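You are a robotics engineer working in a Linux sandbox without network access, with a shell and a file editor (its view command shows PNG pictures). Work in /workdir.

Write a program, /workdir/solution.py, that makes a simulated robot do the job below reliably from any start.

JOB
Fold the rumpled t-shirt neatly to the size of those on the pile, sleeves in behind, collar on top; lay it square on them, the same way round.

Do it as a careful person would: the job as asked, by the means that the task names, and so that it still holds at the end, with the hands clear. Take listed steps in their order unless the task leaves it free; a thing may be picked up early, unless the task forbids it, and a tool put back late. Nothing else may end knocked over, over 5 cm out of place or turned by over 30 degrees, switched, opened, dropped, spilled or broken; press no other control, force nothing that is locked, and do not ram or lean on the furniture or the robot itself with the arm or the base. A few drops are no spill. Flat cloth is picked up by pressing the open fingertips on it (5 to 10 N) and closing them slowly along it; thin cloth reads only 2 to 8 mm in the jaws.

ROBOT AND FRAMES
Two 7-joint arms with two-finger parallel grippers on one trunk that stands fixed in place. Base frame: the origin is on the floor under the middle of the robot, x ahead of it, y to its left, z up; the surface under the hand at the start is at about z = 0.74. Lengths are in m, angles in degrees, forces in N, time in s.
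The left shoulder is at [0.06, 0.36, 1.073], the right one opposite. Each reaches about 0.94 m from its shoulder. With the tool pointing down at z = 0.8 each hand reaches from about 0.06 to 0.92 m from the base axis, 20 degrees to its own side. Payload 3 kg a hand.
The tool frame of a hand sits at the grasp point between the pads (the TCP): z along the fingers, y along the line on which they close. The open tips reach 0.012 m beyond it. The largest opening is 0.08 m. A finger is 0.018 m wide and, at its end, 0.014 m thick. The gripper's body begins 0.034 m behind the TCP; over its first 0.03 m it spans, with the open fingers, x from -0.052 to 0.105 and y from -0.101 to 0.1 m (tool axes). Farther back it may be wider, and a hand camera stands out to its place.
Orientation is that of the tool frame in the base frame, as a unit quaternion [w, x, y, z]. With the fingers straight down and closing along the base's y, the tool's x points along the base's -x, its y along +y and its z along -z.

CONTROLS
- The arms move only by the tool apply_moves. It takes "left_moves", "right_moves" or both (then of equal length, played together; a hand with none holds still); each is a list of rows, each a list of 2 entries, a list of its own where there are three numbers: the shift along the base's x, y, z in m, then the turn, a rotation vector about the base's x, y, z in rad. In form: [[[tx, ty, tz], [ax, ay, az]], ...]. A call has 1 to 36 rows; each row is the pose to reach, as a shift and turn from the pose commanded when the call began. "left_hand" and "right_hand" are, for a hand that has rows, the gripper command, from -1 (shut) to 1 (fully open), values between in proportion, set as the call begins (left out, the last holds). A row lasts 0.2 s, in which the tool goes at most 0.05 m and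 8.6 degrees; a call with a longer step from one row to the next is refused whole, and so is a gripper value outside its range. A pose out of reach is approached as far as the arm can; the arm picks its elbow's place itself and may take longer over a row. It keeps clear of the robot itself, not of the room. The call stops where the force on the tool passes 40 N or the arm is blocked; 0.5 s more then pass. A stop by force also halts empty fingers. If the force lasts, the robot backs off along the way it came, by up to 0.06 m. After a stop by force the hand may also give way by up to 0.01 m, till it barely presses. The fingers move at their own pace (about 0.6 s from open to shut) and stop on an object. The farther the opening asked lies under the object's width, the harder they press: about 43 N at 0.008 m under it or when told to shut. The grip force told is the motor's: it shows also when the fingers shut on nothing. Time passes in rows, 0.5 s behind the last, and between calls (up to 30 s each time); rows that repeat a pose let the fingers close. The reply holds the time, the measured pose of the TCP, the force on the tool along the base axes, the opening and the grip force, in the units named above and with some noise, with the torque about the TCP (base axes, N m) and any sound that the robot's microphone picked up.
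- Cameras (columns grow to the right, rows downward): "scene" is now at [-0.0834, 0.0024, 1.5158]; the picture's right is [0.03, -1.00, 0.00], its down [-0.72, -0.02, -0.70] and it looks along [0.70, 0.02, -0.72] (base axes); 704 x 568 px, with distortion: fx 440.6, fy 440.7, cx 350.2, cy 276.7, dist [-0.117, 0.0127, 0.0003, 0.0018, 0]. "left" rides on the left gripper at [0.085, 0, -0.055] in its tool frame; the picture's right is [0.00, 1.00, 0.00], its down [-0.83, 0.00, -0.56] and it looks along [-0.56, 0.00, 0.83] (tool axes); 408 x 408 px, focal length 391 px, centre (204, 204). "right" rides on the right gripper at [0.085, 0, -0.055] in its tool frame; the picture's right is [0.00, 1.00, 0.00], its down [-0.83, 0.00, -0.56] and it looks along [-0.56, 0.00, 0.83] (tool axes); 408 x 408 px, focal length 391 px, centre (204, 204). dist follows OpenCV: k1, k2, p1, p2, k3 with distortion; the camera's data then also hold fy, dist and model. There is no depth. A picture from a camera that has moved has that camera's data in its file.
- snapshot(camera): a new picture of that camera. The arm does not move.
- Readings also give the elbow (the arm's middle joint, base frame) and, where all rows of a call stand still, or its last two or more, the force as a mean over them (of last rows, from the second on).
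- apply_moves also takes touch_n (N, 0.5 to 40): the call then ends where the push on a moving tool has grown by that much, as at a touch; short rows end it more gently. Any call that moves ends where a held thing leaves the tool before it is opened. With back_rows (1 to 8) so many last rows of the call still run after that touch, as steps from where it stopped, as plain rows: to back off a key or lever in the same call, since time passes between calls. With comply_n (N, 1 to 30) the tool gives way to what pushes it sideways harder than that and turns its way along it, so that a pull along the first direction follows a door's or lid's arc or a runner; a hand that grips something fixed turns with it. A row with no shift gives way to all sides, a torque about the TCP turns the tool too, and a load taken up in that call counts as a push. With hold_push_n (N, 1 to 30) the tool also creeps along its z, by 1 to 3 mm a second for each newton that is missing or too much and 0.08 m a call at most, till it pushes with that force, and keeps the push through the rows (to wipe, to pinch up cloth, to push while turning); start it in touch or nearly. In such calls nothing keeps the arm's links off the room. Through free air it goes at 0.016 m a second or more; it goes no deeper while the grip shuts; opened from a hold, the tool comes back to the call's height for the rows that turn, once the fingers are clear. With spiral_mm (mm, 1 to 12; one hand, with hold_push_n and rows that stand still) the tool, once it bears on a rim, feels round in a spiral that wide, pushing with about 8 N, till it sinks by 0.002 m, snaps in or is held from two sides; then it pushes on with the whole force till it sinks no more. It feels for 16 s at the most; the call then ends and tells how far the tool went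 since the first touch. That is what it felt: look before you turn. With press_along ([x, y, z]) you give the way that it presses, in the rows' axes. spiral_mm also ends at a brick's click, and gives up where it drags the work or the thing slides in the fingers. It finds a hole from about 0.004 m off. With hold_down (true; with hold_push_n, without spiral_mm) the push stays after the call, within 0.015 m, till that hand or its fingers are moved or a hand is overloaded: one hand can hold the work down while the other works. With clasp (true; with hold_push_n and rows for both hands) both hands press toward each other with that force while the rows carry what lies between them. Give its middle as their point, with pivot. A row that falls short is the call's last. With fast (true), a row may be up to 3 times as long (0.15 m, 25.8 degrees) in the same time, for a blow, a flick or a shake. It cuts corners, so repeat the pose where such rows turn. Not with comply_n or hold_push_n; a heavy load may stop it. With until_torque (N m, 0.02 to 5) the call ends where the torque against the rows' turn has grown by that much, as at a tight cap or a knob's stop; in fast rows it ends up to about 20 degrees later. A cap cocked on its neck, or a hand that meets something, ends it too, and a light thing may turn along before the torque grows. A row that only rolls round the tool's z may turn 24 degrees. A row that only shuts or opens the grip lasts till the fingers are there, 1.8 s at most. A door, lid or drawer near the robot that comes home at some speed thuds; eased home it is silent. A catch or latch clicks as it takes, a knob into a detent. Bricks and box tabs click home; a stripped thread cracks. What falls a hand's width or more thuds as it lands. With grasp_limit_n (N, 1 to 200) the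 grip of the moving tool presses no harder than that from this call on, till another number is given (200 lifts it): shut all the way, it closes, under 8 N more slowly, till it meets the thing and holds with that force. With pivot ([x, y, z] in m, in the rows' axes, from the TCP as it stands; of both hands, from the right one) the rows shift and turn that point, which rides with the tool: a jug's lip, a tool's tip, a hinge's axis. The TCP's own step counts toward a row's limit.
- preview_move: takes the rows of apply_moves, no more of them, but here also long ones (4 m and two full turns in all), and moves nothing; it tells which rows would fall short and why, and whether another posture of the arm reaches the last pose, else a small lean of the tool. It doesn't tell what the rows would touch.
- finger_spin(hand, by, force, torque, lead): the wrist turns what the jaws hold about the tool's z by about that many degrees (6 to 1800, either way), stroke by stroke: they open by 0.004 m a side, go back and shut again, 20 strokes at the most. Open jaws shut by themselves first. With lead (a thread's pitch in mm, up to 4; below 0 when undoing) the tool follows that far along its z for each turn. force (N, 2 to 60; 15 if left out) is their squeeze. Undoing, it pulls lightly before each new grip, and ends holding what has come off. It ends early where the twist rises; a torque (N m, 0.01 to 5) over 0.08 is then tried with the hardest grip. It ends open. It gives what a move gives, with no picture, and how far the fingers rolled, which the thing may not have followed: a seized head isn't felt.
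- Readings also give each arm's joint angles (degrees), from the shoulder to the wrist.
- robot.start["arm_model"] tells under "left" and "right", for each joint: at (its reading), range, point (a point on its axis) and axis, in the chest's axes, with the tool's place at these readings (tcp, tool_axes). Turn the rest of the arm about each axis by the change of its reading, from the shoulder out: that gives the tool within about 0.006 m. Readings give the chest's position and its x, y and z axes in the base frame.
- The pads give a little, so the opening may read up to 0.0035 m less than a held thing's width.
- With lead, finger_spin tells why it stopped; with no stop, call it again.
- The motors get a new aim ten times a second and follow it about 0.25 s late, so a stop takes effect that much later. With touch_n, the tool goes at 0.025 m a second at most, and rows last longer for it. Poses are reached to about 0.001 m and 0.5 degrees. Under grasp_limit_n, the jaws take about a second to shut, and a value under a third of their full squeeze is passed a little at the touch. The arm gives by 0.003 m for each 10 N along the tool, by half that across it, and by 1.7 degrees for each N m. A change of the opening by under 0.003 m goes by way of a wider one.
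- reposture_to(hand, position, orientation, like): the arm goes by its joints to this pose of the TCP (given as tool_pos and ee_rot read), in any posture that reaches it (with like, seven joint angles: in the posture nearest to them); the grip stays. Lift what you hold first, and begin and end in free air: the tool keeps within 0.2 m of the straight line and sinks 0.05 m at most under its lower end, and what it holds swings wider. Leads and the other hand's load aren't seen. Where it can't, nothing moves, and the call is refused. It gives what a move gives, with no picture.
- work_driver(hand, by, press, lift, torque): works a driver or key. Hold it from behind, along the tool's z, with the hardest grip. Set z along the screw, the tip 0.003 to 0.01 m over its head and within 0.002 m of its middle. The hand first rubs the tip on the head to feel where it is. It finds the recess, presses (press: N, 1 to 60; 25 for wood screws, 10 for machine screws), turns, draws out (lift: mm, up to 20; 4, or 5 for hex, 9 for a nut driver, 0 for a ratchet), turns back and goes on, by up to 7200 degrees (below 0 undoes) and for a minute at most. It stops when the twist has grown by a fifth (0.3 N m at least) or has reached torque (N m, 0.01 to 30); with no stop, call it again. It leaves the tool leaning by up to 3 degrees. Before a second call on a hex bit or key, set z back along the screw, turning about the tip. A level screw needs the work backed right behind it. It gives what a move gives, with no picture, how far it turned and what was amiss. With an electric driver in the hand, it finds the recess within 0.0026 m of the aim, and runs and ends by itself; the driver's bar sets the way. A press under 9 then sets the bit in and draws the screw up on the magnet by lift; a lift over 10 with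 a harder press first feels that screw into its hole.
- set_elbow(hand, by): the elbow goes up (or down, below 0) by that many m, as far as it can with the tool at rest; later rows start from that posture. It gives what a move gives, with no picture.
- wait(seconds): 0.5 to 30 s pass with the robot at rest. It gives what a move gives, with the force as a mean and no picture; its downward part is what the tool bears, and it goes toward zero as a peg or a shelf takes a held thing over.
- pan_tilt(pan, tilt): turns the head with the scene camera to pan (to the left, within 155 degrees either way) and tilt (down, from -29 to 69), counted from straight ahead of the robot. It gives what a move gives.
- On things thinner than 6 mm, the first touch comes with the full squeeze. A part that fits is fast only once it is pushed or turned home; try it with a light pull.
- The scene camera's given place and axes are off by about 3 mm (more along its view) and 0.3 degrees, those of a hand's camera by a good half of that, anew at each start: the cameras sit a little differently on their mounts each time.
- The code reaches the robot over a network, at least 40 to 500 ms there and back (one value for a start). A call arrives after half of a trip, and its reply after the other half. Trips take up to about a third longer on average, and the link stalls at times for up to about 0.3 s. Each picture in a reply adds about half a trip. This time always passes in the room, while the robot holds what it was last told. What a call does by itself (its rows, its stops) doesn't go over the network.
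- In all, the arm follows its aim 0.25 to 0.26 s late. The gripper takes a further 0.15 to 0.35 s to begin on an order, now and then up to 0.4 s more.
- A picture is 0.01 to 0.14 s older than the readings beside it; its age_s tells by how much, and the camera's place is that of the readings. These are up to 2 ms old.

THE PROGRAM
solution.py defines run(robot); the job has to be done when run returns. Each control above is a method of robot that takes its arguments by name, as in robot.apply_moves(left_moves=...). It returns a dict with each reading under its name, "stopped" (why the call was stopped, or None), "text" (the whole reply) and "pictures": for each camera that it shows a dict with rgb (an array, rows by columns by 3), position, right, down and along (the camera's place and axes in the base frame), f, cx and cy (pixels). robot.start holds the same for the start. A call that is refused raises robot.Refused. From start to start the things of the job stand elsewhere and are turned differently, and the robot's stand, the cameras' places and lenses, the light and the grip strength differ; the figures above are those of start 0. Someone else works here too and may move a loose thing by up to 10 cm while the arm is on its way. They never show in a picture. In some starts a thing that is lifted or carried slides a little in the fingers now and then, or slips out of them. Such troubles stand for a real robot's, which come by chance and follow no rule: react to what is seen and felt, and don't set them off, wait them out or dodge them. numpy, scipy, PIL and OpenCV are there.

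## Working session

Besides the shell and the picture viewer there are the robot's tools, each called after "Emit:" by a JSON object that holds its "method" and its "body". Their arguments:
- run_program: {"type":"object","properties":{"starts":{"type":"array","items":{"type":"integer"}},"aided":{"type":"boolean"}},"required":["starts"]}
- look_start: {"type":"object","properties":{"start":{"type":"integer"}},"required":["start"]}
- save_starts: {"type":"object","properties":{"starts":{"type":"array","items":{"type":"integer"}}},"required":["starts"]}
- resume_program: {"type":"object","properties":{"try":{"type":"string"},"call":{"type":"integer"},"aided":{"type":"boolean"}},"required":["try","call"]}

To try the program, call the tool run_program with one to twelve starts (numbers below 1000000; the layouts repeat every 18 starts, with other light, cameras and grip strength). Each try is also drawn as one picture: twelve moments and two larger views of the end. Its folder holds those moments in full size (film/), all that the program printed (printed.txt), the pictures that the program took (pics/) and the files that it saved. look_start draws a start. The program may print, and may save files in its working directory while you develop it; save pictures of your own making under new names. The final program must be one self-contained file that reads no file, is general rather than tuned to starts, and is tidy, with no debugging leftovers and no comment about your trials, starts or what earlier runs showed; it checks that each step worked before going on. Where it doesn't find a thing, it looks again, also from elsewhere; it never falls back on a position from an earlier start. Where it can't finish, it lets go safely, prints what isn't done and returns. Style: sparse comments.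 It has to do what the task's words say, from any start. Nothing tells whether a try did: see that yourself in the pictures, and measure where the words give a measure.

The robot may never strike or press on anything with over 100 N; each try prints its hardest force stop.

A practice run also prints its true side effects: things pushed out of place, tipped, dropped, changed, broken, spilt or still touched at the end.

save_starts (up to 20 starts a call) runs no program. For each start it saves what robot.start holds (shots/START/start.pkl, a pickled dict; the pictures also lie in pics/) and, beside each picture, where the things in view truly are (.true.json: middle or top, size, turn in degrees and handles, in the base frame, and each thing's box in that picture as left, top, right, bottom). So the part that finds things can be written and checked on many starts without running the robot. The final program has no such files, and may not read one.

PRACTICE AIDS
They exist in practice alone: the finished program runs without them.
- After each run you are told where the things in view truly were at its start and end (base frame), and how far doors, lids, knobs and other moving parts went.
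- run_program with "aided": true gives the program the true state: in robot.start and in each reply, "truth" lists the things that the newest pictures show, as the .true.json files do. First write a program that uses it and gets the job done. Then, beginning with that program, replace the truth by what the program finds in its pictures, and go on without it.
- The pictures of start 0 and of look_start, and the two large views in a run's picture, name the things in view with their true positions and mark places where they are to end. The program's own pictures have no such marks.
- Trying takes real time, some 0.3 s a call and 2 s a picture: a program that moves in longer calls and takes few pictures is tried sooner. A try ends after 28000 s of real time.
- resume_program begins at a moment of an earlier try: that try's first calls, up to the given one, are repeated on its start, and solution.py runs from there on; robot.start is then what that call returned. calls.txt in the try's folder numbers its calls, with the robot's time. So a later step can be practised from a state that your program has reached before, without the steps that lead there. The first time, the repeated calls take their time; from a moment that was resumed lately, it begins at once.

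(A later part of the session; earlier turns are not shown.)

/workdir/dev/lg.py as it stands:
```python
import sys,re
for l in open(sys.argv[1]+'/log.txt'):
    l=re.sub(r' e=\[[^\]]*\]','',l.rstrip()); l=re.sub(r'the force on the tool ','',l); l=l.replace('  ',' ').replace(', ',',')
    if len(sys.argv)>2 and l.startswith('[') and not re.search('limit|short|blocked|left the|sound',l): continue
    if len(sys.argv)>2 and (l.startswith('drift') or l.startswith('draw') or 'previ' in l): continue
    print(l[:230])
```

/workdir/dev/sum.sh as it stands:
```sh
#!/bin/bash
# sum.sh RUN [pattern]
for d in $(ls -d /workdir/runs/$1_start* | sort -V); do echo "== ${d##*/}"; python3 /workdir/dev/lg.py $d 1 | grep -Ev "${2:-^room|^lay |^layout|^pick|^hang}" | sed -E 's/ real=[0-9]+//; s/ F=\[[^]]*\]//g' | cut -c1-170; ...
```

```bash
cd /workdir && sed -n 1,330p dev/p3_job.py
```

```text
# ---------------------------------------------------------------- the work place

JAWS = 0.042
BITE = 0.02
HANG_Z = TABLE_Z + 0.53
NEAREST_X = 0.36


def boxiness(mask):
    (_, _), (a, b), _ = cv2.minAreaRect(np.argwhere(mask).astype(np.float32))
    return np.count_nonzero(mask) / max(a * b, 1)


class Box:
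    """The rectangle round a folded shirt; its axis points from the fold to the collar."""

    def __init__(self, mask, roughly):
        line = Outline.of(mask)
        self.axis = roughly
        for width in (0.5, 0.8, 0.9):
            turn = (line.normals / self.axis) ** 4
            self.axis *= np.exp(0.25j * np.angle(turn[turn.real > 2 * width - 1].sum()))
        z = line.points / self.axis
        n = line.normals / self.axis
        right, left = (np.median(z.imag[side * n.imag > 0.9]) for side in (-1, 1))
        fold = np.median(z.real[n.real < -0.9])
        self.fold = self.axis * complex(fold, (left + right) / 2)
        self.width, self.length = left - right, z.real.max() - fold
        self.centre = self.fold + self.axis * self.length / 2


class Bench:
    """What the cameras tell of the table, and the hands' basic moves on it."""

    def __init__(self, robot):
        self.arms = Arms(robot)

    def find_room(self):
        """Find the pile, the table's front edge and the free strip beside the pile."""
        view = View(self.arms.picture("scene"))
        parts = blobs(view.cloth, 0.02)
        piles = [b for b in parts if 0.003 < area(b & view.print) < 0.01 and boxiness(b) > 0.85]
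        if not piles:
            raise Trouble("the pile was not found")
        self.pile_mask = pile = max(piles, key=boxiness)
        centre = GRID[pile].mean()
        self.right_limit = GRID[pile].imag.max()
        r, g, b = np.moveaxis(view.rgb + 2, -1, 0)
        wood = view.seen & (r - b > 0.1 * (r + b)) & (r > g) & ~grow(view.cloth, 0.01) & (GRID.real < centre.real)
        strip = np.abs(GRID[0].imag - self.right_limit - 0.2) < 0.2
        share = wood[:, strip].mean(1)
        if share.max() < 0.3:
            raise Trouble("the table's edge was not found")
        self.edge = GRID[np.flatnonzero(share > 0.5 * share.max())[-1], 0].real
        vivid = view.seen & (np.ptp(view.rgb, axis=-1) > 0.35 * view.rgb.max(-1)) & (view.rgb.max(-1) > 40)
        shirts = np.any([grow(b, 0.02) for b in parts], 0)
        clutter = grow(grow(vivid & ~shirts, -0.002), 0.01) & (np.abs(GRID.real - self.edge - 0.32) < 0.29)
        self.clutter = clutter & (GRID.imag > self.right_limit + 0.3)
        self.middle = max(0.0, self.right_limit + 0.28)
        self.pile_at = centre
        note("room", centre, self.edge, self.right_limit, self.middle)

    def look_down(self, hand, point, z, slant=0.0):
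        """A close picture from the hand's camera, from straight above or at a slant."""
        yaw = -90 * SIDE[hand]
        pose = Pose(0, 0, yaw, (slant - 27) * toward(yaw))
        tcp = xyz(point, z) - pose.rotation.apply(CAMERA + 0.42 * SIGHT)
        self.arms.move({hand: leaning(hand, pose.but(p=flat(tcp), z=tcp[2]))}, slack=0.08)
        return self.arms.picture(hand)

    def top_shirt(self, cam, z):
        view = View(cam, z)
        parts = [b for b in blobs(view.cloth, 0.02) if b[cells(self.pile_at)] and area(b & view.print) > 0.002]
        if not parts:
            raise Trouble("the pile was not found")
        return parts[0], GRID[parts[0] & view.print].mean()

    def measure_pile(self):
        """Its height from two views of the print, then its outline at that height."""
        hand = min(HANDS, key=lambda h: abs(self.pile_at - flat(SHOULDER[h])))
        z = TABLE_Z + 0.04
        cams = [self.look_down(hand, self.pile_at, z, slant) for slant in (27, 0)]
        suns = [self.top_shirt(cam, z)[1] for cam in cams]
        slopes = [(flat(cam["position"]) - sun) / (cam["position"][2] - z) for cam, sun in zip(cams, suns)]
        self.pile_z = z + dot(suns[0] - suns[1], slopes[1] - slopes[0]) / abs(slopes[1] - slopes[0]) ** 2
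        self.pile_top, self.sun = self.top_shirt(cams[1], self.pile_z)
        peek(self, "pile", hand)
        self.pile = Box(self.pile_top, unit(GRID[self.pile_top].mean() - self.sun))
        self.pile_at = self.pile.centre
        note("pile", self.pile_z, self.pile.centre, heading(self.pile.axis), self.pile.width, self.pile.length, self.sun)
        self.park([hand])

    def parked(self, hand):
        return leaning(hand, Pose(complex(self.edge + 0.23, self.middle + 0.26 * SIDE[hand]), 1.14, -90 * SIDE[hand]))

    def park(self, hands=HANDS):
        now = {h: self.arms.pose(h) for h in hands}
        raised = {h: leaning(h, p.but(z=max(p.z, TABLE_Z + 0.15))) for h, p in now.items()}
        self.arms.move(raised, {h: self.parked(h) for h in hands}, opening=dict.fromkeys(hands, JAWS), slack=0.05)

    def survey(self, cameras=("scene", *HANDS)):
        """The shirt's footprint: what no camera shows as bare table."""
        views = [View(self.arms.picture(name)) for name in cameras]
        cloth = np.any([v.cloth for v in views], 0)
        for name, v in zip(cameras, views):
            cloth &= ~v.seen | grow(v.cloth, 0.006 if name == "scene" else 0.002)
        on_table = (GRID.real > self.edge - 0.04) & (GRID.imag > self.pile_at.imag - 0.1) & ~grow(self.pile_mask, 0.008)
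        parts = [b for b in blobs(cloth & on_table, 0.012) if area(b & self.clutter) < 0.3 * area(b)]
        if not parts:
            raise Trouble("the shirt was not found")
        self.shirt = parts[0]
        self.print = max((v.print & self.shirt for v in views), key=area)
        self.views = views
        return self.shirt

    def clears_pile(self, pose):
        body = pose.body()
        z = (body[:, 0] + 1j * body[:, 1] - self.pile.centre) / self.pile.axis
        over = (np.abs(z.real) < self.pile.length / 2 + 0.015) & (np.abs(z.imag) < self.pile.width / 2 + 0.015)
        return not np.any(over & (body[:, 2] < self.pile_z + 0.001))

    def pinch_poses(self, hand, point, closing, play):
        """(cost, pose) for the ways in which this hand can set both fingertips round a point."""
        found = []
        for off, flip, lean in itertools.product(np.arange(-play, play + 1, 15), (0, 180), (0, 7, 14, -10, -20, -30)):
            yaw = wrist_yaw(hand, heading(closing) + 90 + off + flip)
            pose = Pose(point, TABLE_Z + TIP, yaw, lean * toward(yaw))
            twist = abs(yaw - heading(point - flat(SHOULDER[hand])) + 45 * SIDE[hand])
            if twist < 150 and span(hand, pose.but(z=pose.z + 0.03)) < ARM_SPAN and self.clears_pile(pose):
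                found.append((abs(off) / 20 + abs(lean) / 30 + max(0, twist - 60) / 90, pose))
        return sorted(found, key=lambda f: f[0])

    def plan_pinch(self, spots, play=30):
        """The best poses for {hand: (point, closing direction)}, with their cost; None if there are none."""
        if min(point.real for point, _ in spots.values()) < self.edge + 0.01:
            return None
        choices = [self.pinch_poses(h, *spot, play)[:14] for h, spot in spots.items()]
        for choice in sorted(itertools.product(*choices), key=lambda c: sum(f[0] for f in c)):
            poses = [f[1] for f in choice]
            if len(poses) == 1 or hand_gap(*poses) > 0.035:
                return sum(f[0] for f in choice), dict(zip(spots, poses))
        return None

    def plan_pair(self, a, b, body):
        """Plans to pinch two points so that the cloth toward body ends up beyond the hands, then before them."""
        if dot(body - a, -1j * (a - b)) < 0:
            a, b = b, a
        closing = 1j * unit(a - b)
        plans = []
        for left, right in ((a, b), (b, a)):
            plan = unit(left - right).imag > -0.35 and self.plan_pinch({"left": (left, closing), "right": (right, closing)})
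            plans.append(plan and (plan[0] + 1 - unit(left - right).imag, plan[1]))
        return plans

    def best_plan(self, plans):
        for plan in sorted(filter(None, plans), key=lambda plan: plan[0]):
            if self.arms.can({h: p.but(z=TABLE_Z + 0.11) for h, p in plan[1].items()}, plan[1]):
                return plan
            note("preview refused", {h: vars(p) for h, p in plan[1].items()})
        return None

    def drift(self, hand, point):
        """How far the cloth round a point lies from where the survey had it."""
        view = View(self.arms.picture(hand))
        window = view.seen & (np.abs(GRID - point) < 0.06)
        rows, cols = np.nonzero(window)
        shown, mapped = view.cloth[window], self.shirt | self.pile_mask
        misses = {complex(a, b): np.mean(shown != mapped[np.clip(rows - a, 0, len(GRID) - 1), cols - b])
                  for a in range(-10, 11) for b in range(-10, 11)}
        best = min(misses, key=lambda s: misses[s] + 0.0004 * abs(s) ** 2)
        note("drift", hand, best * CELL, round(misses[best], 3), round(misses[0j], 3))
        if misses[best] > 0.2:
            raise Trouble("the cloth is not where it was seen")
        return best * CELL

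    def pinch(self, poses):
        arms = self.arms
        above = {h: leaning(h, p.but(z=TABLE_Z + 0.11), 0) for h, p in poses.items()}
        arms.move({h: leaning(h, p.but(z=TABLE_Z + 0.2)) for h, p in above.items()}, above, opening=dict.fromkeys(poses, JAWS), slack=0.03)
        poses = {h: p.but(p=p.p + self.drift(h, p.p)) for h, p in poses.items()}
        arms.move({h: p.but(z=p.z + 0.04) for h, p in poses.items()}, {h: p.but(z=p.z + 0.013) for h, p in poses.items()}, step=0.035)
        for _ in range(3):
            arms.stand(poses, 6, hold_push_n=6)
            if all(arms.push(h) > 2.5 for h in poses):
                break
        arms.stand(poses, 5, dict.fromkeys(poses, 0), hold_push_n=6)
        if not all(arms.holds(h) for h in poses):
            raise Trouble("the fingers shut on nothing")

    def let_go(self, hands, sweep=0j):
        """Open, brush the held edge down in the direction of sweep, and rise."""
        arms = self.arms
        arms.stand(hands, 2, dict.fromkeys(hands, JAWS))
        swept = {h: leaning(h, arms.pose(h).but(p=arms.pose(h).p + sweep), 0) for h in hands}
        arms.move(swept, {h: leaning(h, p.but(z=p.z + 0.07), 0) for h, p in swept.items()}, step=0.02, slack=0.05)
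        peek(self, "letgo", *hands)


# ---------------------------------------------------------------- the job

class Job(Bench):
    def trail(self, hand):
        """Hang the shirt from one hand and trail it out across the free strip."""
        side, x = SIDE[hand], self.edge + 0.16
        y, yaw = self.middle - (0.26 if side > 0 else -0.2), -90 * side
        start = self.arms.pose(hand)
        route = [start.but(z=max(start.z, TABLE_Z + 0.2)), Pose(complex(x, y), HANG_Z + 0.05, yaw),
                 Pose(complex(x, y + 0.04 * side), HANG_Z - 0.08, yaw), Pose(complex(x, y + 0.52 * side), TABLE_Z + 0.12, yaw)]
        self.arms.move(*[{hand: leaning(hand, p)} for p in route], slack=0.06)

    def stand_aside(self, hand):
        aside = self.parked(hand).but(p=complex(0.5, min(self.middle, 0) + 0.45 * SIDE[hand]))
        self.arms.move({hand: aside}, opening={hand: JAWS}, slack=0.05)

    def take_corner(self):
        centre = GRID[self.shirt].mean()
        plans = []
        for (point, inward, turn), hand in itertools.product(Outline.of(self.shirt).corners(30), HANDS):
            plan = self.plan_pinch({hand: (point + 0.02 * inward, inward)}, 75)
            plans.append(plan and (plan[0] * 0.3 - min(turn, 90) / 45 - abs(point - centre) / 0.05 + (hand == "right"), plan[1]))
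        if not any(plans):
            raise Trouble("no corner of the shirt is in reach")
        poses = min(filter(None, plans), key=lambda plan: plan[0])[1]
        hand, = poses
        self.stand_aside(OTHER[hand])
        self.pinch(poses)
        return hand

    def take_tip(self, hand):
        """Pinch the end of the shirt that trails farthest from the other hand."""
        self.arms.move({hand: self.parked(hand)}, slack=0.05)
        self.survey(("scene", hand))
        held = self.arms.pose(OTHER[hand]).p
        point, inward, _ = max(Outline.of(self.shirt).corners(35), key=lambda c: abs(c[0] - held) + 0.0005 * min(c[2], 90))
        draw(self, "tip", [point])
        plan = self.plan_pinch({hand: (point + 0.018 * inward, 1j * (held - point))}, 75)
        if not plan:
            raise Trouble("the trailing tip is out of reach")
        self.pinch(plan[1])

    def hang_and_lay(self, taut=None, depth=None):
        """Lift what both hands hold, pull it taut and draw it out on the table, away from the robot."""
        arms = self.arms
        now = {h: arms.pose(h) for h in HANDS}
        across = now["left"].p - now["right"].p
        centre, width = (now["left"].p + now["right"].p) / 2, abs(across) - 0.015
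        near = complex(NEAREST_X, self.middle)
        spot, top = complex(max(self.edge + 0.08, NEAREST_X + 0.05), self.middle), HANG_Z if depth is None else TABLE_Z + depth + 0.07

        def level(centre, z, width, across=1j, lean=8):
            return {h: leaning(h, Pose(centre + SIDE[h] * across * width / 2, z, heading(across) - 90 - 90 * SIDE[h],
                                       -lean * SIDE[h] * across)) for h in HANDS}

        raised = {h: leaning(h, p.but(p=p.p - 0.007 * SIDE[h] * unit(across), z=TABLE_Z + 0.14)) for h, p in now.items()}
        route = [raised] + [level(centre + s * (spot - centre), TABLE_Z + 0.14 + s * (top - TABLE_Z - 0.14), width,
                                  unit(across) * (1j / unit(across)) ** s) for s in (0.33, 0.67, 1)]
        arms.move(*route, slack=0.04)
        if arms.move(level(spot, top, taut or 0.56), step=0.008, touch_n=2.0, slack=0.05):
            width = abs(arms.pose("left").p - arms.pose("right").p)
        else:
            width = abs(arms.pose("left").p - arms.pose("right").p) - 0.008
        peek(self, "hang")
        depth = depth or self.hanging_depth(spot)
        far = complex(depth + max(NEAREST_X + 0.04, self.edge + 0.02), near.imag)
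        while far.real > near.real + 0.25 and any(span(h, p) > ARM_SPAN for h, p in level(far + 0.03, TABLE_Z + 0.03, width, lean=0).items()):
            far -= 0.01
        note("lay", round(width, 3), round(depth, 3), near, far)
        arms.move(level(near, top, width), level(near, TABLE_Z + max(depth + 0.01 - np.clip(self.edge - NEAREST_X, 0, 0.05), 0.2), width),
                  level(far - 0.08, TABLE_Z + 0.07, width, lean=0), level(far, TABLE_Z + 0.022, width, lean=0), step=0.04, slack=0.04)
        self.let_go(HANDS, 0.035)

    def hanging_depth(self, centre):
        ys, zs = np.meshgrid(centre.imag + np.arange(-0.2, 0.2, CELL), np.arange(HANG_Z, TABLE_Z, -CELL))
        rgb, seen = sample(self.arms.picture("scene"), np.dstack([np.full_like(ys, centre.real), ys, zs]))
        parts = blobs(colours(rgb)[0] & seen, 0.01)
        return CELL * np.flatnonzero(parts[0].any(1))[-1] if parts else LENGTH

    def edge_plans(self, layout):
        """Plans to take the shirt by a side or by the hem, as far as their corners show."""
        plans, body, face_up = [], layout.place(FLAT.centre), area(self.print) > 0.002
        hem = {side: layout.corner("hem", side) for side in (1, -1)}
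        for side in (1, -1):
            top = layout.corner("sleeve", side)
            if top is None and layout.covers(BODY_PANEL) > 0.95:
                top = layout.rim(mirrored(0.25 + 0.15j, side), 1) - 0.006 * layout.axis
            if hem[side] is not None and top is not None:
                along, inward = unit(top - hem[side]), unit(body - (top + hem[side]) / 2)
                ends = hem[side] + 0.016 * along + 0.003 * inward, top - 0.006 * along + 0.012 * inward
                for flips, plan in zip((True, False), self.plan_pair(*ends, body)):
                    plans.append(plan and (plan[0] + (flips == face_up), plan[1], abs(ends[0] - ends[1]) + 0.004, 0.45))
        if None not in hem.values() and layout.covers(BODY_PANEL) < 0.95:
            along = unit(hem[1] - hem[-1])
            ends = [hem[side] - 0.016 * side * along + 0.003 * layout.axis for side in (1, -1)]
            plans += [plan and (plan[0] + 1, plan[1], 0.288, 0.43) for plan in self.plan_pair(*ends, body)]
        return plans

    def crease_plans(self, layout):
        """Plans to take the shirt, lying flat and face up, on the line of a side fold."""
        if layout.covers(BODY_PANEL) < 0.96 or layout.excess() > 0.003 or area(self.print) < 0.0035:
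            return []
        plans = []
        for side in (1, -1):
            start = complex(0.2, side * (self.pile.width / 2 + 0.002))
            ends = layout.rim(start, -1) + 0.014 * layout.axis, layout.rim(start, 1) - 0.016 * layout.axis
            plan = self.plan_pair(*ends, layout.place(FLAT.centre))[0]
            plans.append(plan and (*plan, abs(ends[0] - ends[1]) + 0.003, side))
        return plans

    def spread_or_start(self):
        """One step toward a flat shirt; once it is flat, the first side fold. Gives the side that was folded."""
        self.park()
        layout = Layout(self.survey())
        note("layout", layout.score, layout.match, layout.covers(BODY_PANEL), layout.excess(), area(self.print))
        draw(self, "survey", [c[0] for c in layout.corners], layout)
        plan = self.best_plan(self.crease_plans(layout))
        if plan:
            note("STEP crease", plan[0], plan[2:])
            self.pinch(plan[1])
            self.hang_and_lay(plan[2], CUT["sleeve"].imag + self.pile.width / 2)
            return plan[3]
        plan = layout.score > 0.5 and self.best_plan(self.edge_plans(layout))
        if plan:
            note("STEP edge", plan[0], plan[2:])
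            self.pinch(plan[1])
            self.hang_and_lay(*plan[2:])
        else:
            note("STEP ends")
            hand = self.take_corner()
```

```bash
cd /workdir && sed -n '331,$p' dev/p3_job.py
```

```text
            self.trail(hand)
            self.take_tip(OTHER[hand])
            self.hang_and_lay()
        return None

    def check(self, shapes, roughly=None, tag=""):
        self.park()
        self.survey()
        layout = max((Layout(self.shirt, shape, roughly) for shape in shapes), key=lambda f: f.match)
        note("check", tag, layout.score, layout.match, layout.covers(layout.shape), layout.excess(), area(self.print), heading(layout.axis),
             [round(abs(layout.rim(x, 1j) - layout.rim(x, -1j)), 3) for x in (0.03, 0.1, 0.2, 0.3, 0.37)])
        draw(self, tag, [], layout)
        if layout.match < 0.75:
            raise Trouble("the fold did not come out as meant")
        return layout

    def turn_over(self, crease, inward, height, lean=0.0, gain=0.0):
        """Carry the held edge over a crease and lay it down on the other side."""
        arms = self.arms
        now = {h: arms.pose(h) for h in HANDS if arms.holds(h)}
        route = []
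        for angle in np.radians(np.arange(20, 181, 20)):
            stop = {}
            for hand, pose in now.items():
                out = dot(crease - pose.p, inward)
                s = (1 - np.cos(angle)) / 2
                rise = min(0.8 * (out - BITE), height) * np.sin(angle) ** 0.7 + 0.014 * s
                stop[hand] = leaning(hand, pose.but(p=pose.p + inward * s * (2 * out - BITE + gain), z=pose.z + rise,
                                                    lean=pose.lean * (1 - s) - lean * s * inward))
            route.append(stop)
        arms.move(*route[:5], step=0.03, slack=0.02)
        peek(self, "mid")
        arms.move(*route[5:], step=0.03, slack=0.02)
        peek(self, "end")
        self.let_go(list(now), 0.03 * inward)

    def fold_other_side(self):
        half = self.pile.width / 2
        shapes = {side: FLAT.sides_in(half, [-side]) for side in (1, -1)}
        layout = self.check(shapes.values(), tag="oneside")
        side = 1 if layout.shape is shapes[1] else -1
        inward = -1j * side * layout.axis
        hem = layout.rim(layout.local(layout.rim(0.1 + 0.14j * side, -1)).real + 0.016, 1j * side)
        sleeve = layout.corner("sleeve", side, 0.05)
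        if sleeve is None:
            sleeve = layout.rim(CUT["sleeve"].real, 1j * side)
        plan = self.best_plan(self.plan_pair(hem + 0.002 * inward, sleeve + 0.01 * inward, layout.place(FLAT.centre)))
        if not plan:
            raise Trouble("the second side is out of reach")
        far = np.mean([layout.rim(x, -1j * side) for x in (0.08, 0.16, 0.24, 0.32)])
        self.pinch(plan[1])
        peek(self, "pinched")
        self.turn_over(far - self.pile.width * inward, inward, 0.09, pick("lean2", 0, 18))
        return layout.axis

    def fold_in_half(self, axis):
        strip = FLAT.sides_in(self.pile.width / 2)
        layout = self.check([strip], axis, "strip")
        end = pick("half", -1, -1, 1)
        middle = (layout.rim(0.2 + 0.15 * end, 1j) + layout.rim(0.2 + 0.15 * end, -1j)) / 2
        point = layout.rim(layout.local(middle), end) - pick("inset", 0.003, 0.01) * end * layout.axis
        crease = layout.place(LENGTH - self.pile.length + 0.004)
        plans = []
        for hand in HANDS:
            plan = self.plan_pinch({hand: (point, layout.axis)}, 15)
            if plan:
                landing = plan[1][hand].but(p=2 * crease - point, z=TABLE_Z + 0.026, lean=0)
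                plans.append((plan[0] + 100 * max(span(hand, leaning(hand, landing)) - ARM_SPAN + 0.015, 0), plan[1]))
        plan = self.best_plan(plans)
        if not plan:
            raise Trouble("the hem is out of reach")
        hand, = plan[1]
        self.stand_aside(OTHER[hand])
        self.pinch(plan[1])
        self.turn_over(crease, -end * layout.axis, pick("height", 0.045, 0.08))
        return -end * layout.axis

    def carry(self, axis):
        self.park()
        box = Box(self.survey(), axis)
        face_up = area(self.print) > 0.002
        note("package", box.width, box.length, heading(box.axis), area(self.shirt), area(self.print))
        draw(self, "package", [box.fold, box.centre])
        for h in HANDS:
            peek(self, "package", h)
        plans = []
        for hand in HANDS:
            over = leaning(hand, Pose(self.pile.fold + (self.pile.length + 0.03) * self.pile.axis, self.pile_z + 0.27, 0))
            if span(hand, over) < ARM_SPAN:
                plans.append(self.plan_pinch({hand: (box.fold + pick("cinset", 0.003, 0.012) * box.axis, box.axis)}, 15))
        plan = self.best_plan(plans)
        if not plan:
            raise Trouble("the folded shirt is out of reach")
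        (hand, _), = plan[1].items()
        self.stand_aside(OTHER[hand])
        self.pinch(plan[1])
        peek(self, "taken", "scene", hand)
        start, pile = self.arms.pose(hand), self.pile
        hang = box.length - BITE + TIP
        yaw = wrist_yaw(hand, start.yaw + heading(pile.axis / box.axis * (1 if face_up else -1)))
        lift = [start.but(p=start.p + box.axis * hang * (1 - np.cos(a)) * 0.8, z=start.z + hang * np.sin(a), lean=0) for a in np.radians((20, 45, 70, 90))]
        lift.append(lift[-1].but(z=self.pile_z + hang + 0.04))
        self.arms.move(*[{hand: leaning(hand, p)} for p in lift], step=0.03, slack=0.03)
        peek(self, "lifted")
        self.arms.move({hand: leaning(hand, Pose(pile.fold + pile.axis * (hang + 0.02), self.pile_z + hang + 0.04, yaw))}, step=0.03, slack=0.03)
        peek(self, "over")
        rest = pile.fold + pile.axis * 0.012
        lay = [Pose(rest + pile.axis * (hang + 0.01) * s, self.pile_z + 0.024 + (hang - 0.024) * h, yaw)
               for s, h in ((1, 1), (0.85, 0.85), (0.5, 0.5), (0.2, 0.18), (0, 0))]
        self.arms.move(*[{hand: leaning(hand, p)} for p in lay], step=0.025, slack=0.02)
        peek(self, "laid")
        self.let_go([hand], -0.03 * pile.axis)
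        self.park([hand])
        cam = self.look_down(hand, pile.centre, self.pile_z + 0.02)
        peek(self, "final", hand, "scene")
        top, sun = self.top_shirt(cam, self.pile_z + 0.015)
        done = Box(top, pile.axis)
        note("FINAL", (sun - self.sun) / pile.axis, done.width, done.length, heading(done.axis / pile.axis), area(top & ~grow(self.pile_top, 0.01)))

    def put_down(self):
        """Lay whatever the hands still hold on the free strip."""
        held = [h for h in HANDS if self.arms.holds(h)]
        if len(held) == 1 and self.arms.pose(held[0]).z > TABLE_Z + 0.15:
            self.stand_aside(OTHER[held[0]])
            self.trail(held[0])
        if held:
            self.arms.move({h: self.arms.pose(h).but(z=min(self.arms.pose(h).z, TABLE_Z + 0.07)) for h in held}, slack=0.1)
            self.let_go(held)


def run(robot):
    job = Job(robot)
    job.find_room()
    job.park()
    job.measure_pile()
    for _ in range(6):
        try:
            if job.spread_or_start():
                job.carry(job.fold_in_half(job.fold_other_side()))
                return
        except Trouble as why:
            note("TROUBLE", why)
            peek(job, "trouble")
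            job.put_down()
            if job.arms.now["clock"] > 170:
                return
```

```bash
cd /workdir && ls runs | tail -20 && ls runs/013_start0 runs/013_start0/film && cat dev/mont.py && dev/sum.sh 013 | head -150
```

```text
010_start11
010_start12
010_start14
010_start17
010_start5
010_start6
011_start6
012_start12
013_start0
013_start1
013_start10
013_start11
013_start12
013_start13
013_start14
013_start2
013_start3
013_start4
013_start6
013_start8
runs/013_start0:
calls.txt
d01_pile_right.png
d02_survey.npz
d02_survey.png
d03_tip.npz
d03_tip.png
d04_hang_scene.png
d05_letgo_left.png
d06_letgo_right.png
d07_survey.npz
d07_survey.png
d08_hang_scene.png
d09_letgo_left.png
d10_letgo_right.png
d11_survey.npz
d11_survey.png
d12_hang_scene.png
d13_letgo_left.png
d14_letgo_right.png
d15_survey.npz
d15_survey.png
d16_hang_scene.png
d17_letgo_left.png
d18_letgo_right.png
d19_oneside.npz
d19_oneside.png
d20_pinched_scene.png
d21_mid_scene.png
d22_end_scene.png
d23_letgo_left.png
d24_letgo_right.png
d25_strip.npz
d25_strip.png
d26_mid_scene.png
d27_end_scene.png
d28_letgo_left.png
d29_package.npz
d29_package.png
d30_package_left.png
d31_package_right.png
d32_taken_scene.png
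d33_taken_right.png
d34_lifted_scene.png
d35_over_scene.png
d36_laid_scene.png
d37_letgo_right.png
d38_final_right.png
d39_final_scene.png
film
film.png
log.txt
pics
printed.txt
solution.py

runs/013_start0/film:
00_0s.png
01_13s.png
02_37s.png
03_63s.png
04_83s.png
05_102s.png
06_130s.png
07_156s.png
08_182s.png
09_215s.png
10_243s.png
11_265s.png
import sys,cv2,numpy as np
out,cols,size=sys.argv[1],int(sys.argv[2]),int(sys.argv[3])
ims=[]
for f in sys.argv[4:]:
    im=cv2.imread(f); s=size/im.shape[1]
    im=cv2.resize(im,None,fx=s,fy=s,interpolation=cv2.INTER_CUBIC if s>1 else cv2.INTER_AREA)
    cv2.putText(im,f.split('/')[-1][:-4],(3,14),0,0.45,(0,0,255),1); ims.append(im)
H=max(i.shape[0] for i in ims)
ims=[cv2.copyMakeBorder(i,0,H-i.shape[0],0,size-i.shape[1],0) for i in ims]
while len(ims)%cols: ims.append(ims[0]*0)
cv2.imwrite(out,np.vstack([np.hstack(ims[i:i+cols]) for i in range(0,len(ims),cols)]))
== 013_start0
pile 0.775 (0.616-0.332j) 1.165 0.175 0.217 (0.574-0.332j)
STEP ends
STEP edge 0.7 [0.315,0.45]
STEP edge 0.151 [0.32,0.45]
STEP crease 0.017 [0.383,-1]
check oneside 1.08 0.934 0.988 0.0 0.0 -90.281 [0.245,0.239,0.231,0.301,0.257]
check strip 0.855 0.899 0.968 0.0 0.0 -90.524 [0.171,0.167,0.159,0.151,0.155]
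package 0.161 0.218 -89.054 0.034 0.0
FINAL (0.011-0.013j) 0.169 0.224 0.285 0.0
== 013_start1
pile 0.776 (0.515-0.331j) 0.697 0.174 0.215 (0.473-0.332j)
STEP ends
TROUBLE the fingers shut on nothing
STEP ends
STEP edge 0.031 [0.308,0.45]
STEP edge 0.143 [0.302,0.45]
STEP crease 0.056 [0.398,1]
check oneside 1.188 0.951 0.997 0.0 0.0 90.615 [0.241,0.231,0.231,0.319,0.265]
check strip 0.973 0.94 0.993 0.0 0.0 89.158 [0.175,0.171,0.163,0.167,0.167]
package 0.176 0.218 88.736 0.035 0.0
[163] apply t=319.3 ['left hand out of reach,approached as far as the arm can: row 8 (row 8: joint 7 at its end (1 is at the shoulder); short by 0.02 m and 4.0 degrees)']
TROUBLE a move ended 0.184 m short (out of reach)
== 013_start2
pile 0.775 (0.616-0.279j) 1.292 0.176 0.217 (0.574-0.28j)
STEP ends
STEP edge 0.653 [0.309,0.45]
STEP edge 0.032 [0.321,0.45]
STEP crease 0.014 [0.382,-1]
check oneside 1.074 0.928 0.988 0.0 0.0 -89.879 [0.247,0.237,0.233,0.303,0.253]
check strip 0.921 0.918 0.98 0.0 0.0 -89.4 [0.183,0.173,0.165,0.157,0.159]
package 0.172 0.212 -89.664 0.034 0.0
FINAL (0.002-0.011j) 0.173 0.217 -0.995 0.0
== 013_start3
pile 0.772 (0.566-0.23j) 1.223 0.176 0.217 (0.524-0.231j)
STEP ends
STEP edge 0.59 [0.296,0.45]
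STEP ends
STEP edge 1.0 [0.288,0.43]
STEP edge 2.223 [0.313,0.45]
STEP ends
[134] apply t=241.1 ['left hand out of reach,approached as far as the arm can: row 19 (row 19: joint 1 at its end (1 is at the shoulder); short by 0.039 m and 3.0 degrees
TROUBLE a move ended 0.445 m short (out of reach)
[137] apply t=243.3 ['left hand out of reach,approached as far as the arm can: row 2 (row 2: joint 1 at its end (1 is at the shoulder); short by 0.041 m and 3.0 degrees)'
== 013_start4
pile 0.775 (0.567-0.279j) 1.242 0.174 0.215 (0.524-0.28j)
STEP ends
STEP edge 0.69 [0.312,0.45]
STEP edge 0.186 [0.324,0.45]
STEP crease 0.018 [0.373,-1]
check oneside 1.042 0.932 0.988 0.0 0.0 -85.621 [0.272,0.255,0.24,0.292,0.25]
check strip 0.838 0.899 0.966 0.0 0.0 -86.554 [0.19,0.176,0.162,0.15,0.153]
package 0.158 0.23 -81.55 0.036 0.0
FINAL (0.038-0.02j) 0.168 0.244 1.439 0.001
== 013_start6
pile 0.774 (0.466-0.333j) 0.713 0.174 0.215 (0.424-0.334j)
STEP ends
STEP edge 0.021 [0.32,0.45]
STEP edge 0.127 [0.311,0.45]
STEP crease 0.026 [0.393,1]
check oneside 1.075 0.93 0.994 0.001 0.0 87.314 [0.263,0.248,0.235,0.307,0.269]
check strip 0.942 0.917 0.979 0.0 0.0 81.481 [0.187,0.175,0.163,0.156,0.161]
TROUBLE the fingers shut on nothing
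== 013_start8
pile 0.776 (0.513-0.429j) 0.804 0.174 0.215 (0.472-0.43j)
STEP ends
STEP ends
STEP edge 1.887 [0.315,0.45]
STEP ends
STEP edge 0.871 [0.307,0.45]
STEP ends
[146] apply t=290.4 ['left hand out of reach,approached as far as the arm can: row 16 (row 16: the arm would meet the other arm; short by 0.02 m and 1.0 degrees)'] l:[0.4
TROUBLE a move ended 0.674 m short (out of reach)
[149] apply t=293.4 ['left hand out of reach,approached as far as the arm can: row 2 (row 2: the arm would meet the other arm; short by 0.019 m and 1.0 degrees)'] l:[0.45
== 013_start10
pile 0.775 (0.468-0.327j) 1.017 0.175 0.216 (0.426-0.327j)
STEP ends
STEP ends
STEP edge 1.604 [0.292,0.45]
STEP ends
STEP edge 1.951 [0.299,0.45]
STEP ends
== 013_start11
pile 0.775 (0.614-0.482j) 1.105 0.175 0.217 (0.571-0.483j)
STEP ends
STEP edge 0.749 [0.309,0.45]
STEP edge 0.116 [0.323,0.45]
STEP crease 0.028 [0.386,-1]
check oneside 1.147 0.939 0.994 0.0 0.0 -89.807 [0.243,0.239,0.235,0.305,0.259]
check strip 1.015 0.931 0.992 0.0 0.0 -89.276 [0.175,0.171,0.165,0.159,0.163]
package 0.167 0.221 -90.942 0.035 0.0
FINAL (-0.003-0.012j) 0.184 0.221 -0.83 0.001
== 013_start12
pile 0.776 (0.568-0.329j) 1.256 0.173 0.214 (0.526-0.33j)
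STEP ends
[28] apply t=45.6 stopped in row 3 (right hand): passed its limit  l:[0.503,0.302,0.858] w=2.9 r:[0.566,-0.066,0.752] w=4.4
STEP edge 0.702 [0.317,0.45]
STEP edge 0.196 [0.323,0.45]
STEP crease 0.015 [0.374,-1]
check oneside 0.751 0.887 0.978 0.002 0.0 -86.205 [0.261,0.28,0.229,0.295,0.236]
check strip 0.897 0.913 0.982 0.0 0.0 -82.21 [0.199,0.18,0.167,0.158,0.163]
package 0.165 0.227 -89.678 0.036 0.0
FINAL (0.028-0.037j) 0.17 0.243 0.929 0.002
== 013_start13
pile 0.776 (0.517-0.377j) 1.321 0.174 0.215 (0.475-0.378j)
STEP ends
STEP ends
STEP ends
STEP ends
STEP ends
STEP edge 1.81 [0.319,0.45]
== 013_start14
pile 0.773 (0.517-0.279j) 1.207 0.177 0.219 (0.474-0.28j)
STEP ends
STEP ends
STEP ends
STEP edge 1.947 [0.303,0.45]
STEP edge 0.131 [0.293,0.45]
STEP crease 0.055 [0.387,1]
check oneside 1.138 0.934 0.999 0.0 0.0 89.272 [0.253,0.243,0.235,0.323,0.283]
check strip 0.904 0.923 0.987 0.0 0.0 88.913 [0.173,0.169,0.165,0.161,0.163]
package 0.166 0.224 89.909 0.035 0.0
[212] apply t=360.7 ['left hand out of reach,approached as far as the arm can: row 7 (row 7: joint 7 at its end (1 is at the shoulder); short by 0.012 m and 2.0 degrees)'
TROUBLE a move ended 0.200 m short (out of reach)
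```

View /workdir/start0/pics/000_scene.png

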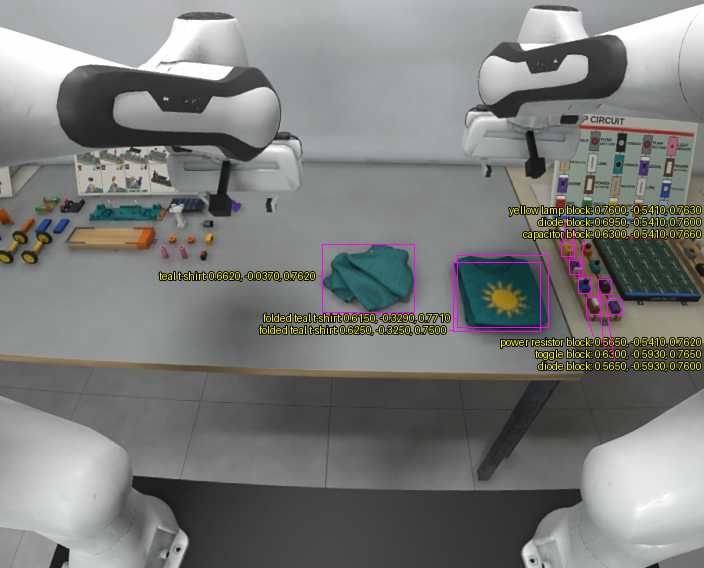

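```bash
cd /workdir && for s in 13 8; do python3 dev/mont.py /tmp/m$s.png 6 300 $(ls runs/013_start$s/d*.png | grep -E "survey|tip|hang" | head -18); done
```

```text
(no output)
```

View /tmp/m13.png

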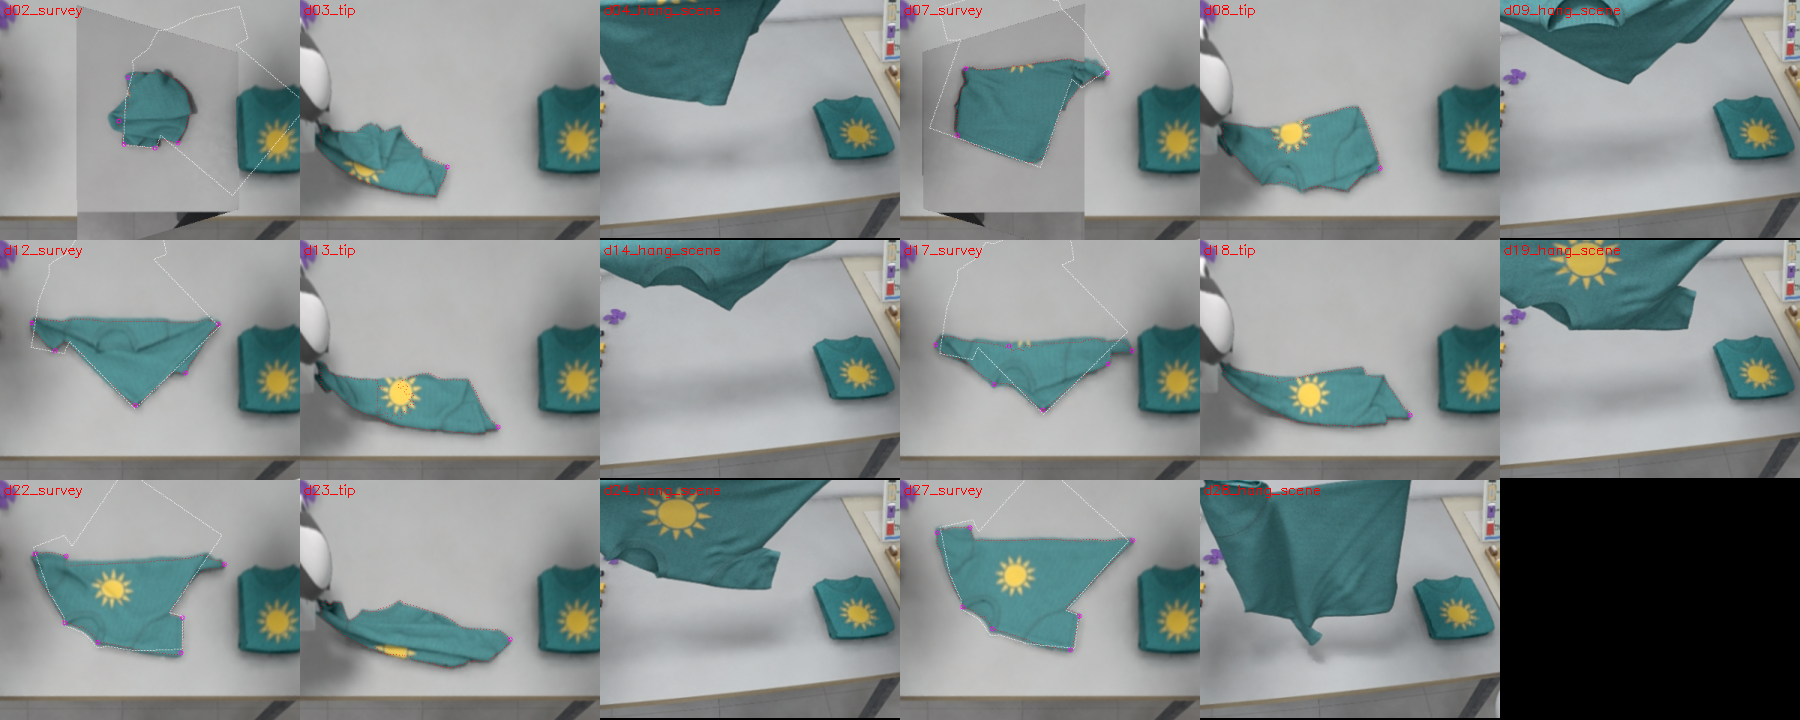

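View /tmp/m8.png

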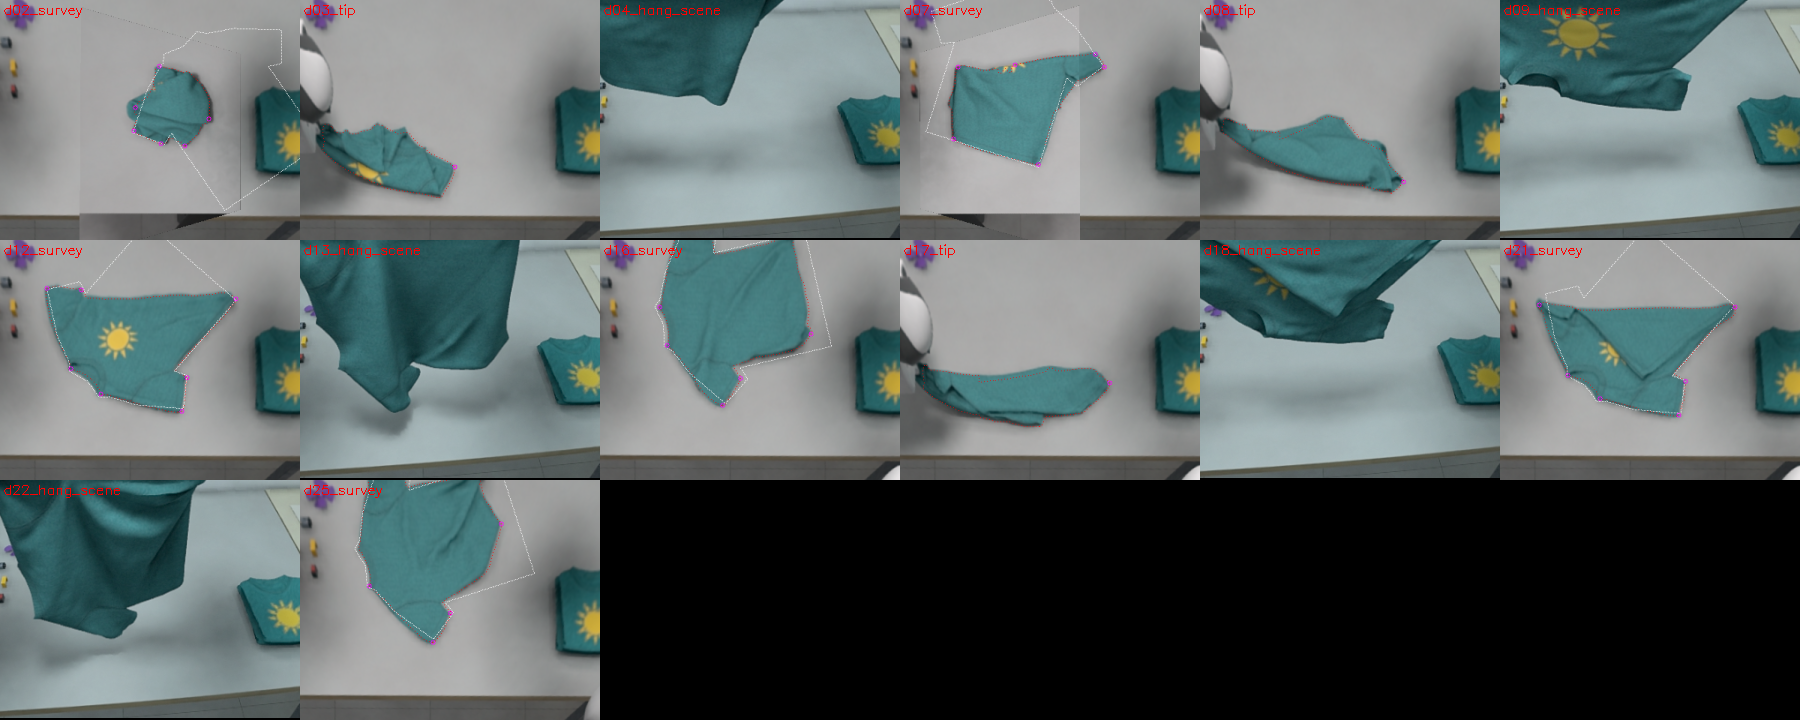

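```bash
cd /workdir && for s in 0 2 4 11 12; do echo $s $(grep pick runs/013_start$s/log.txt | tr '\n' ' '); done; python3 dev/mont.py /tmp/m.png 7 270 $(for s in 0 2 11 12; do ls runs/013_start$s/d*.png | grep -E "package.png|taken_right|lifted|over|laid|final"; done)
```

```text
0 pick lean2 0 pick half -1 pick inset 0.003 pick height 0.045 pick cinset 0.003
2 pick lean2 18 pick half -1 pick inset 0.01 pick height 0.08 pick cinset 0.003
4 pick lean2 18 pick half -1 pick inset 0.003 pick height 0.045 pick cinset 0.003
11 pick lean2 0 pick half -1 pick inset 0.003 pick height 0.045 pick cinset 0.003
12 pick lean2 18 pick half -1 pick inset 0.003 pick height 0.045 pick cinset 0.003
```

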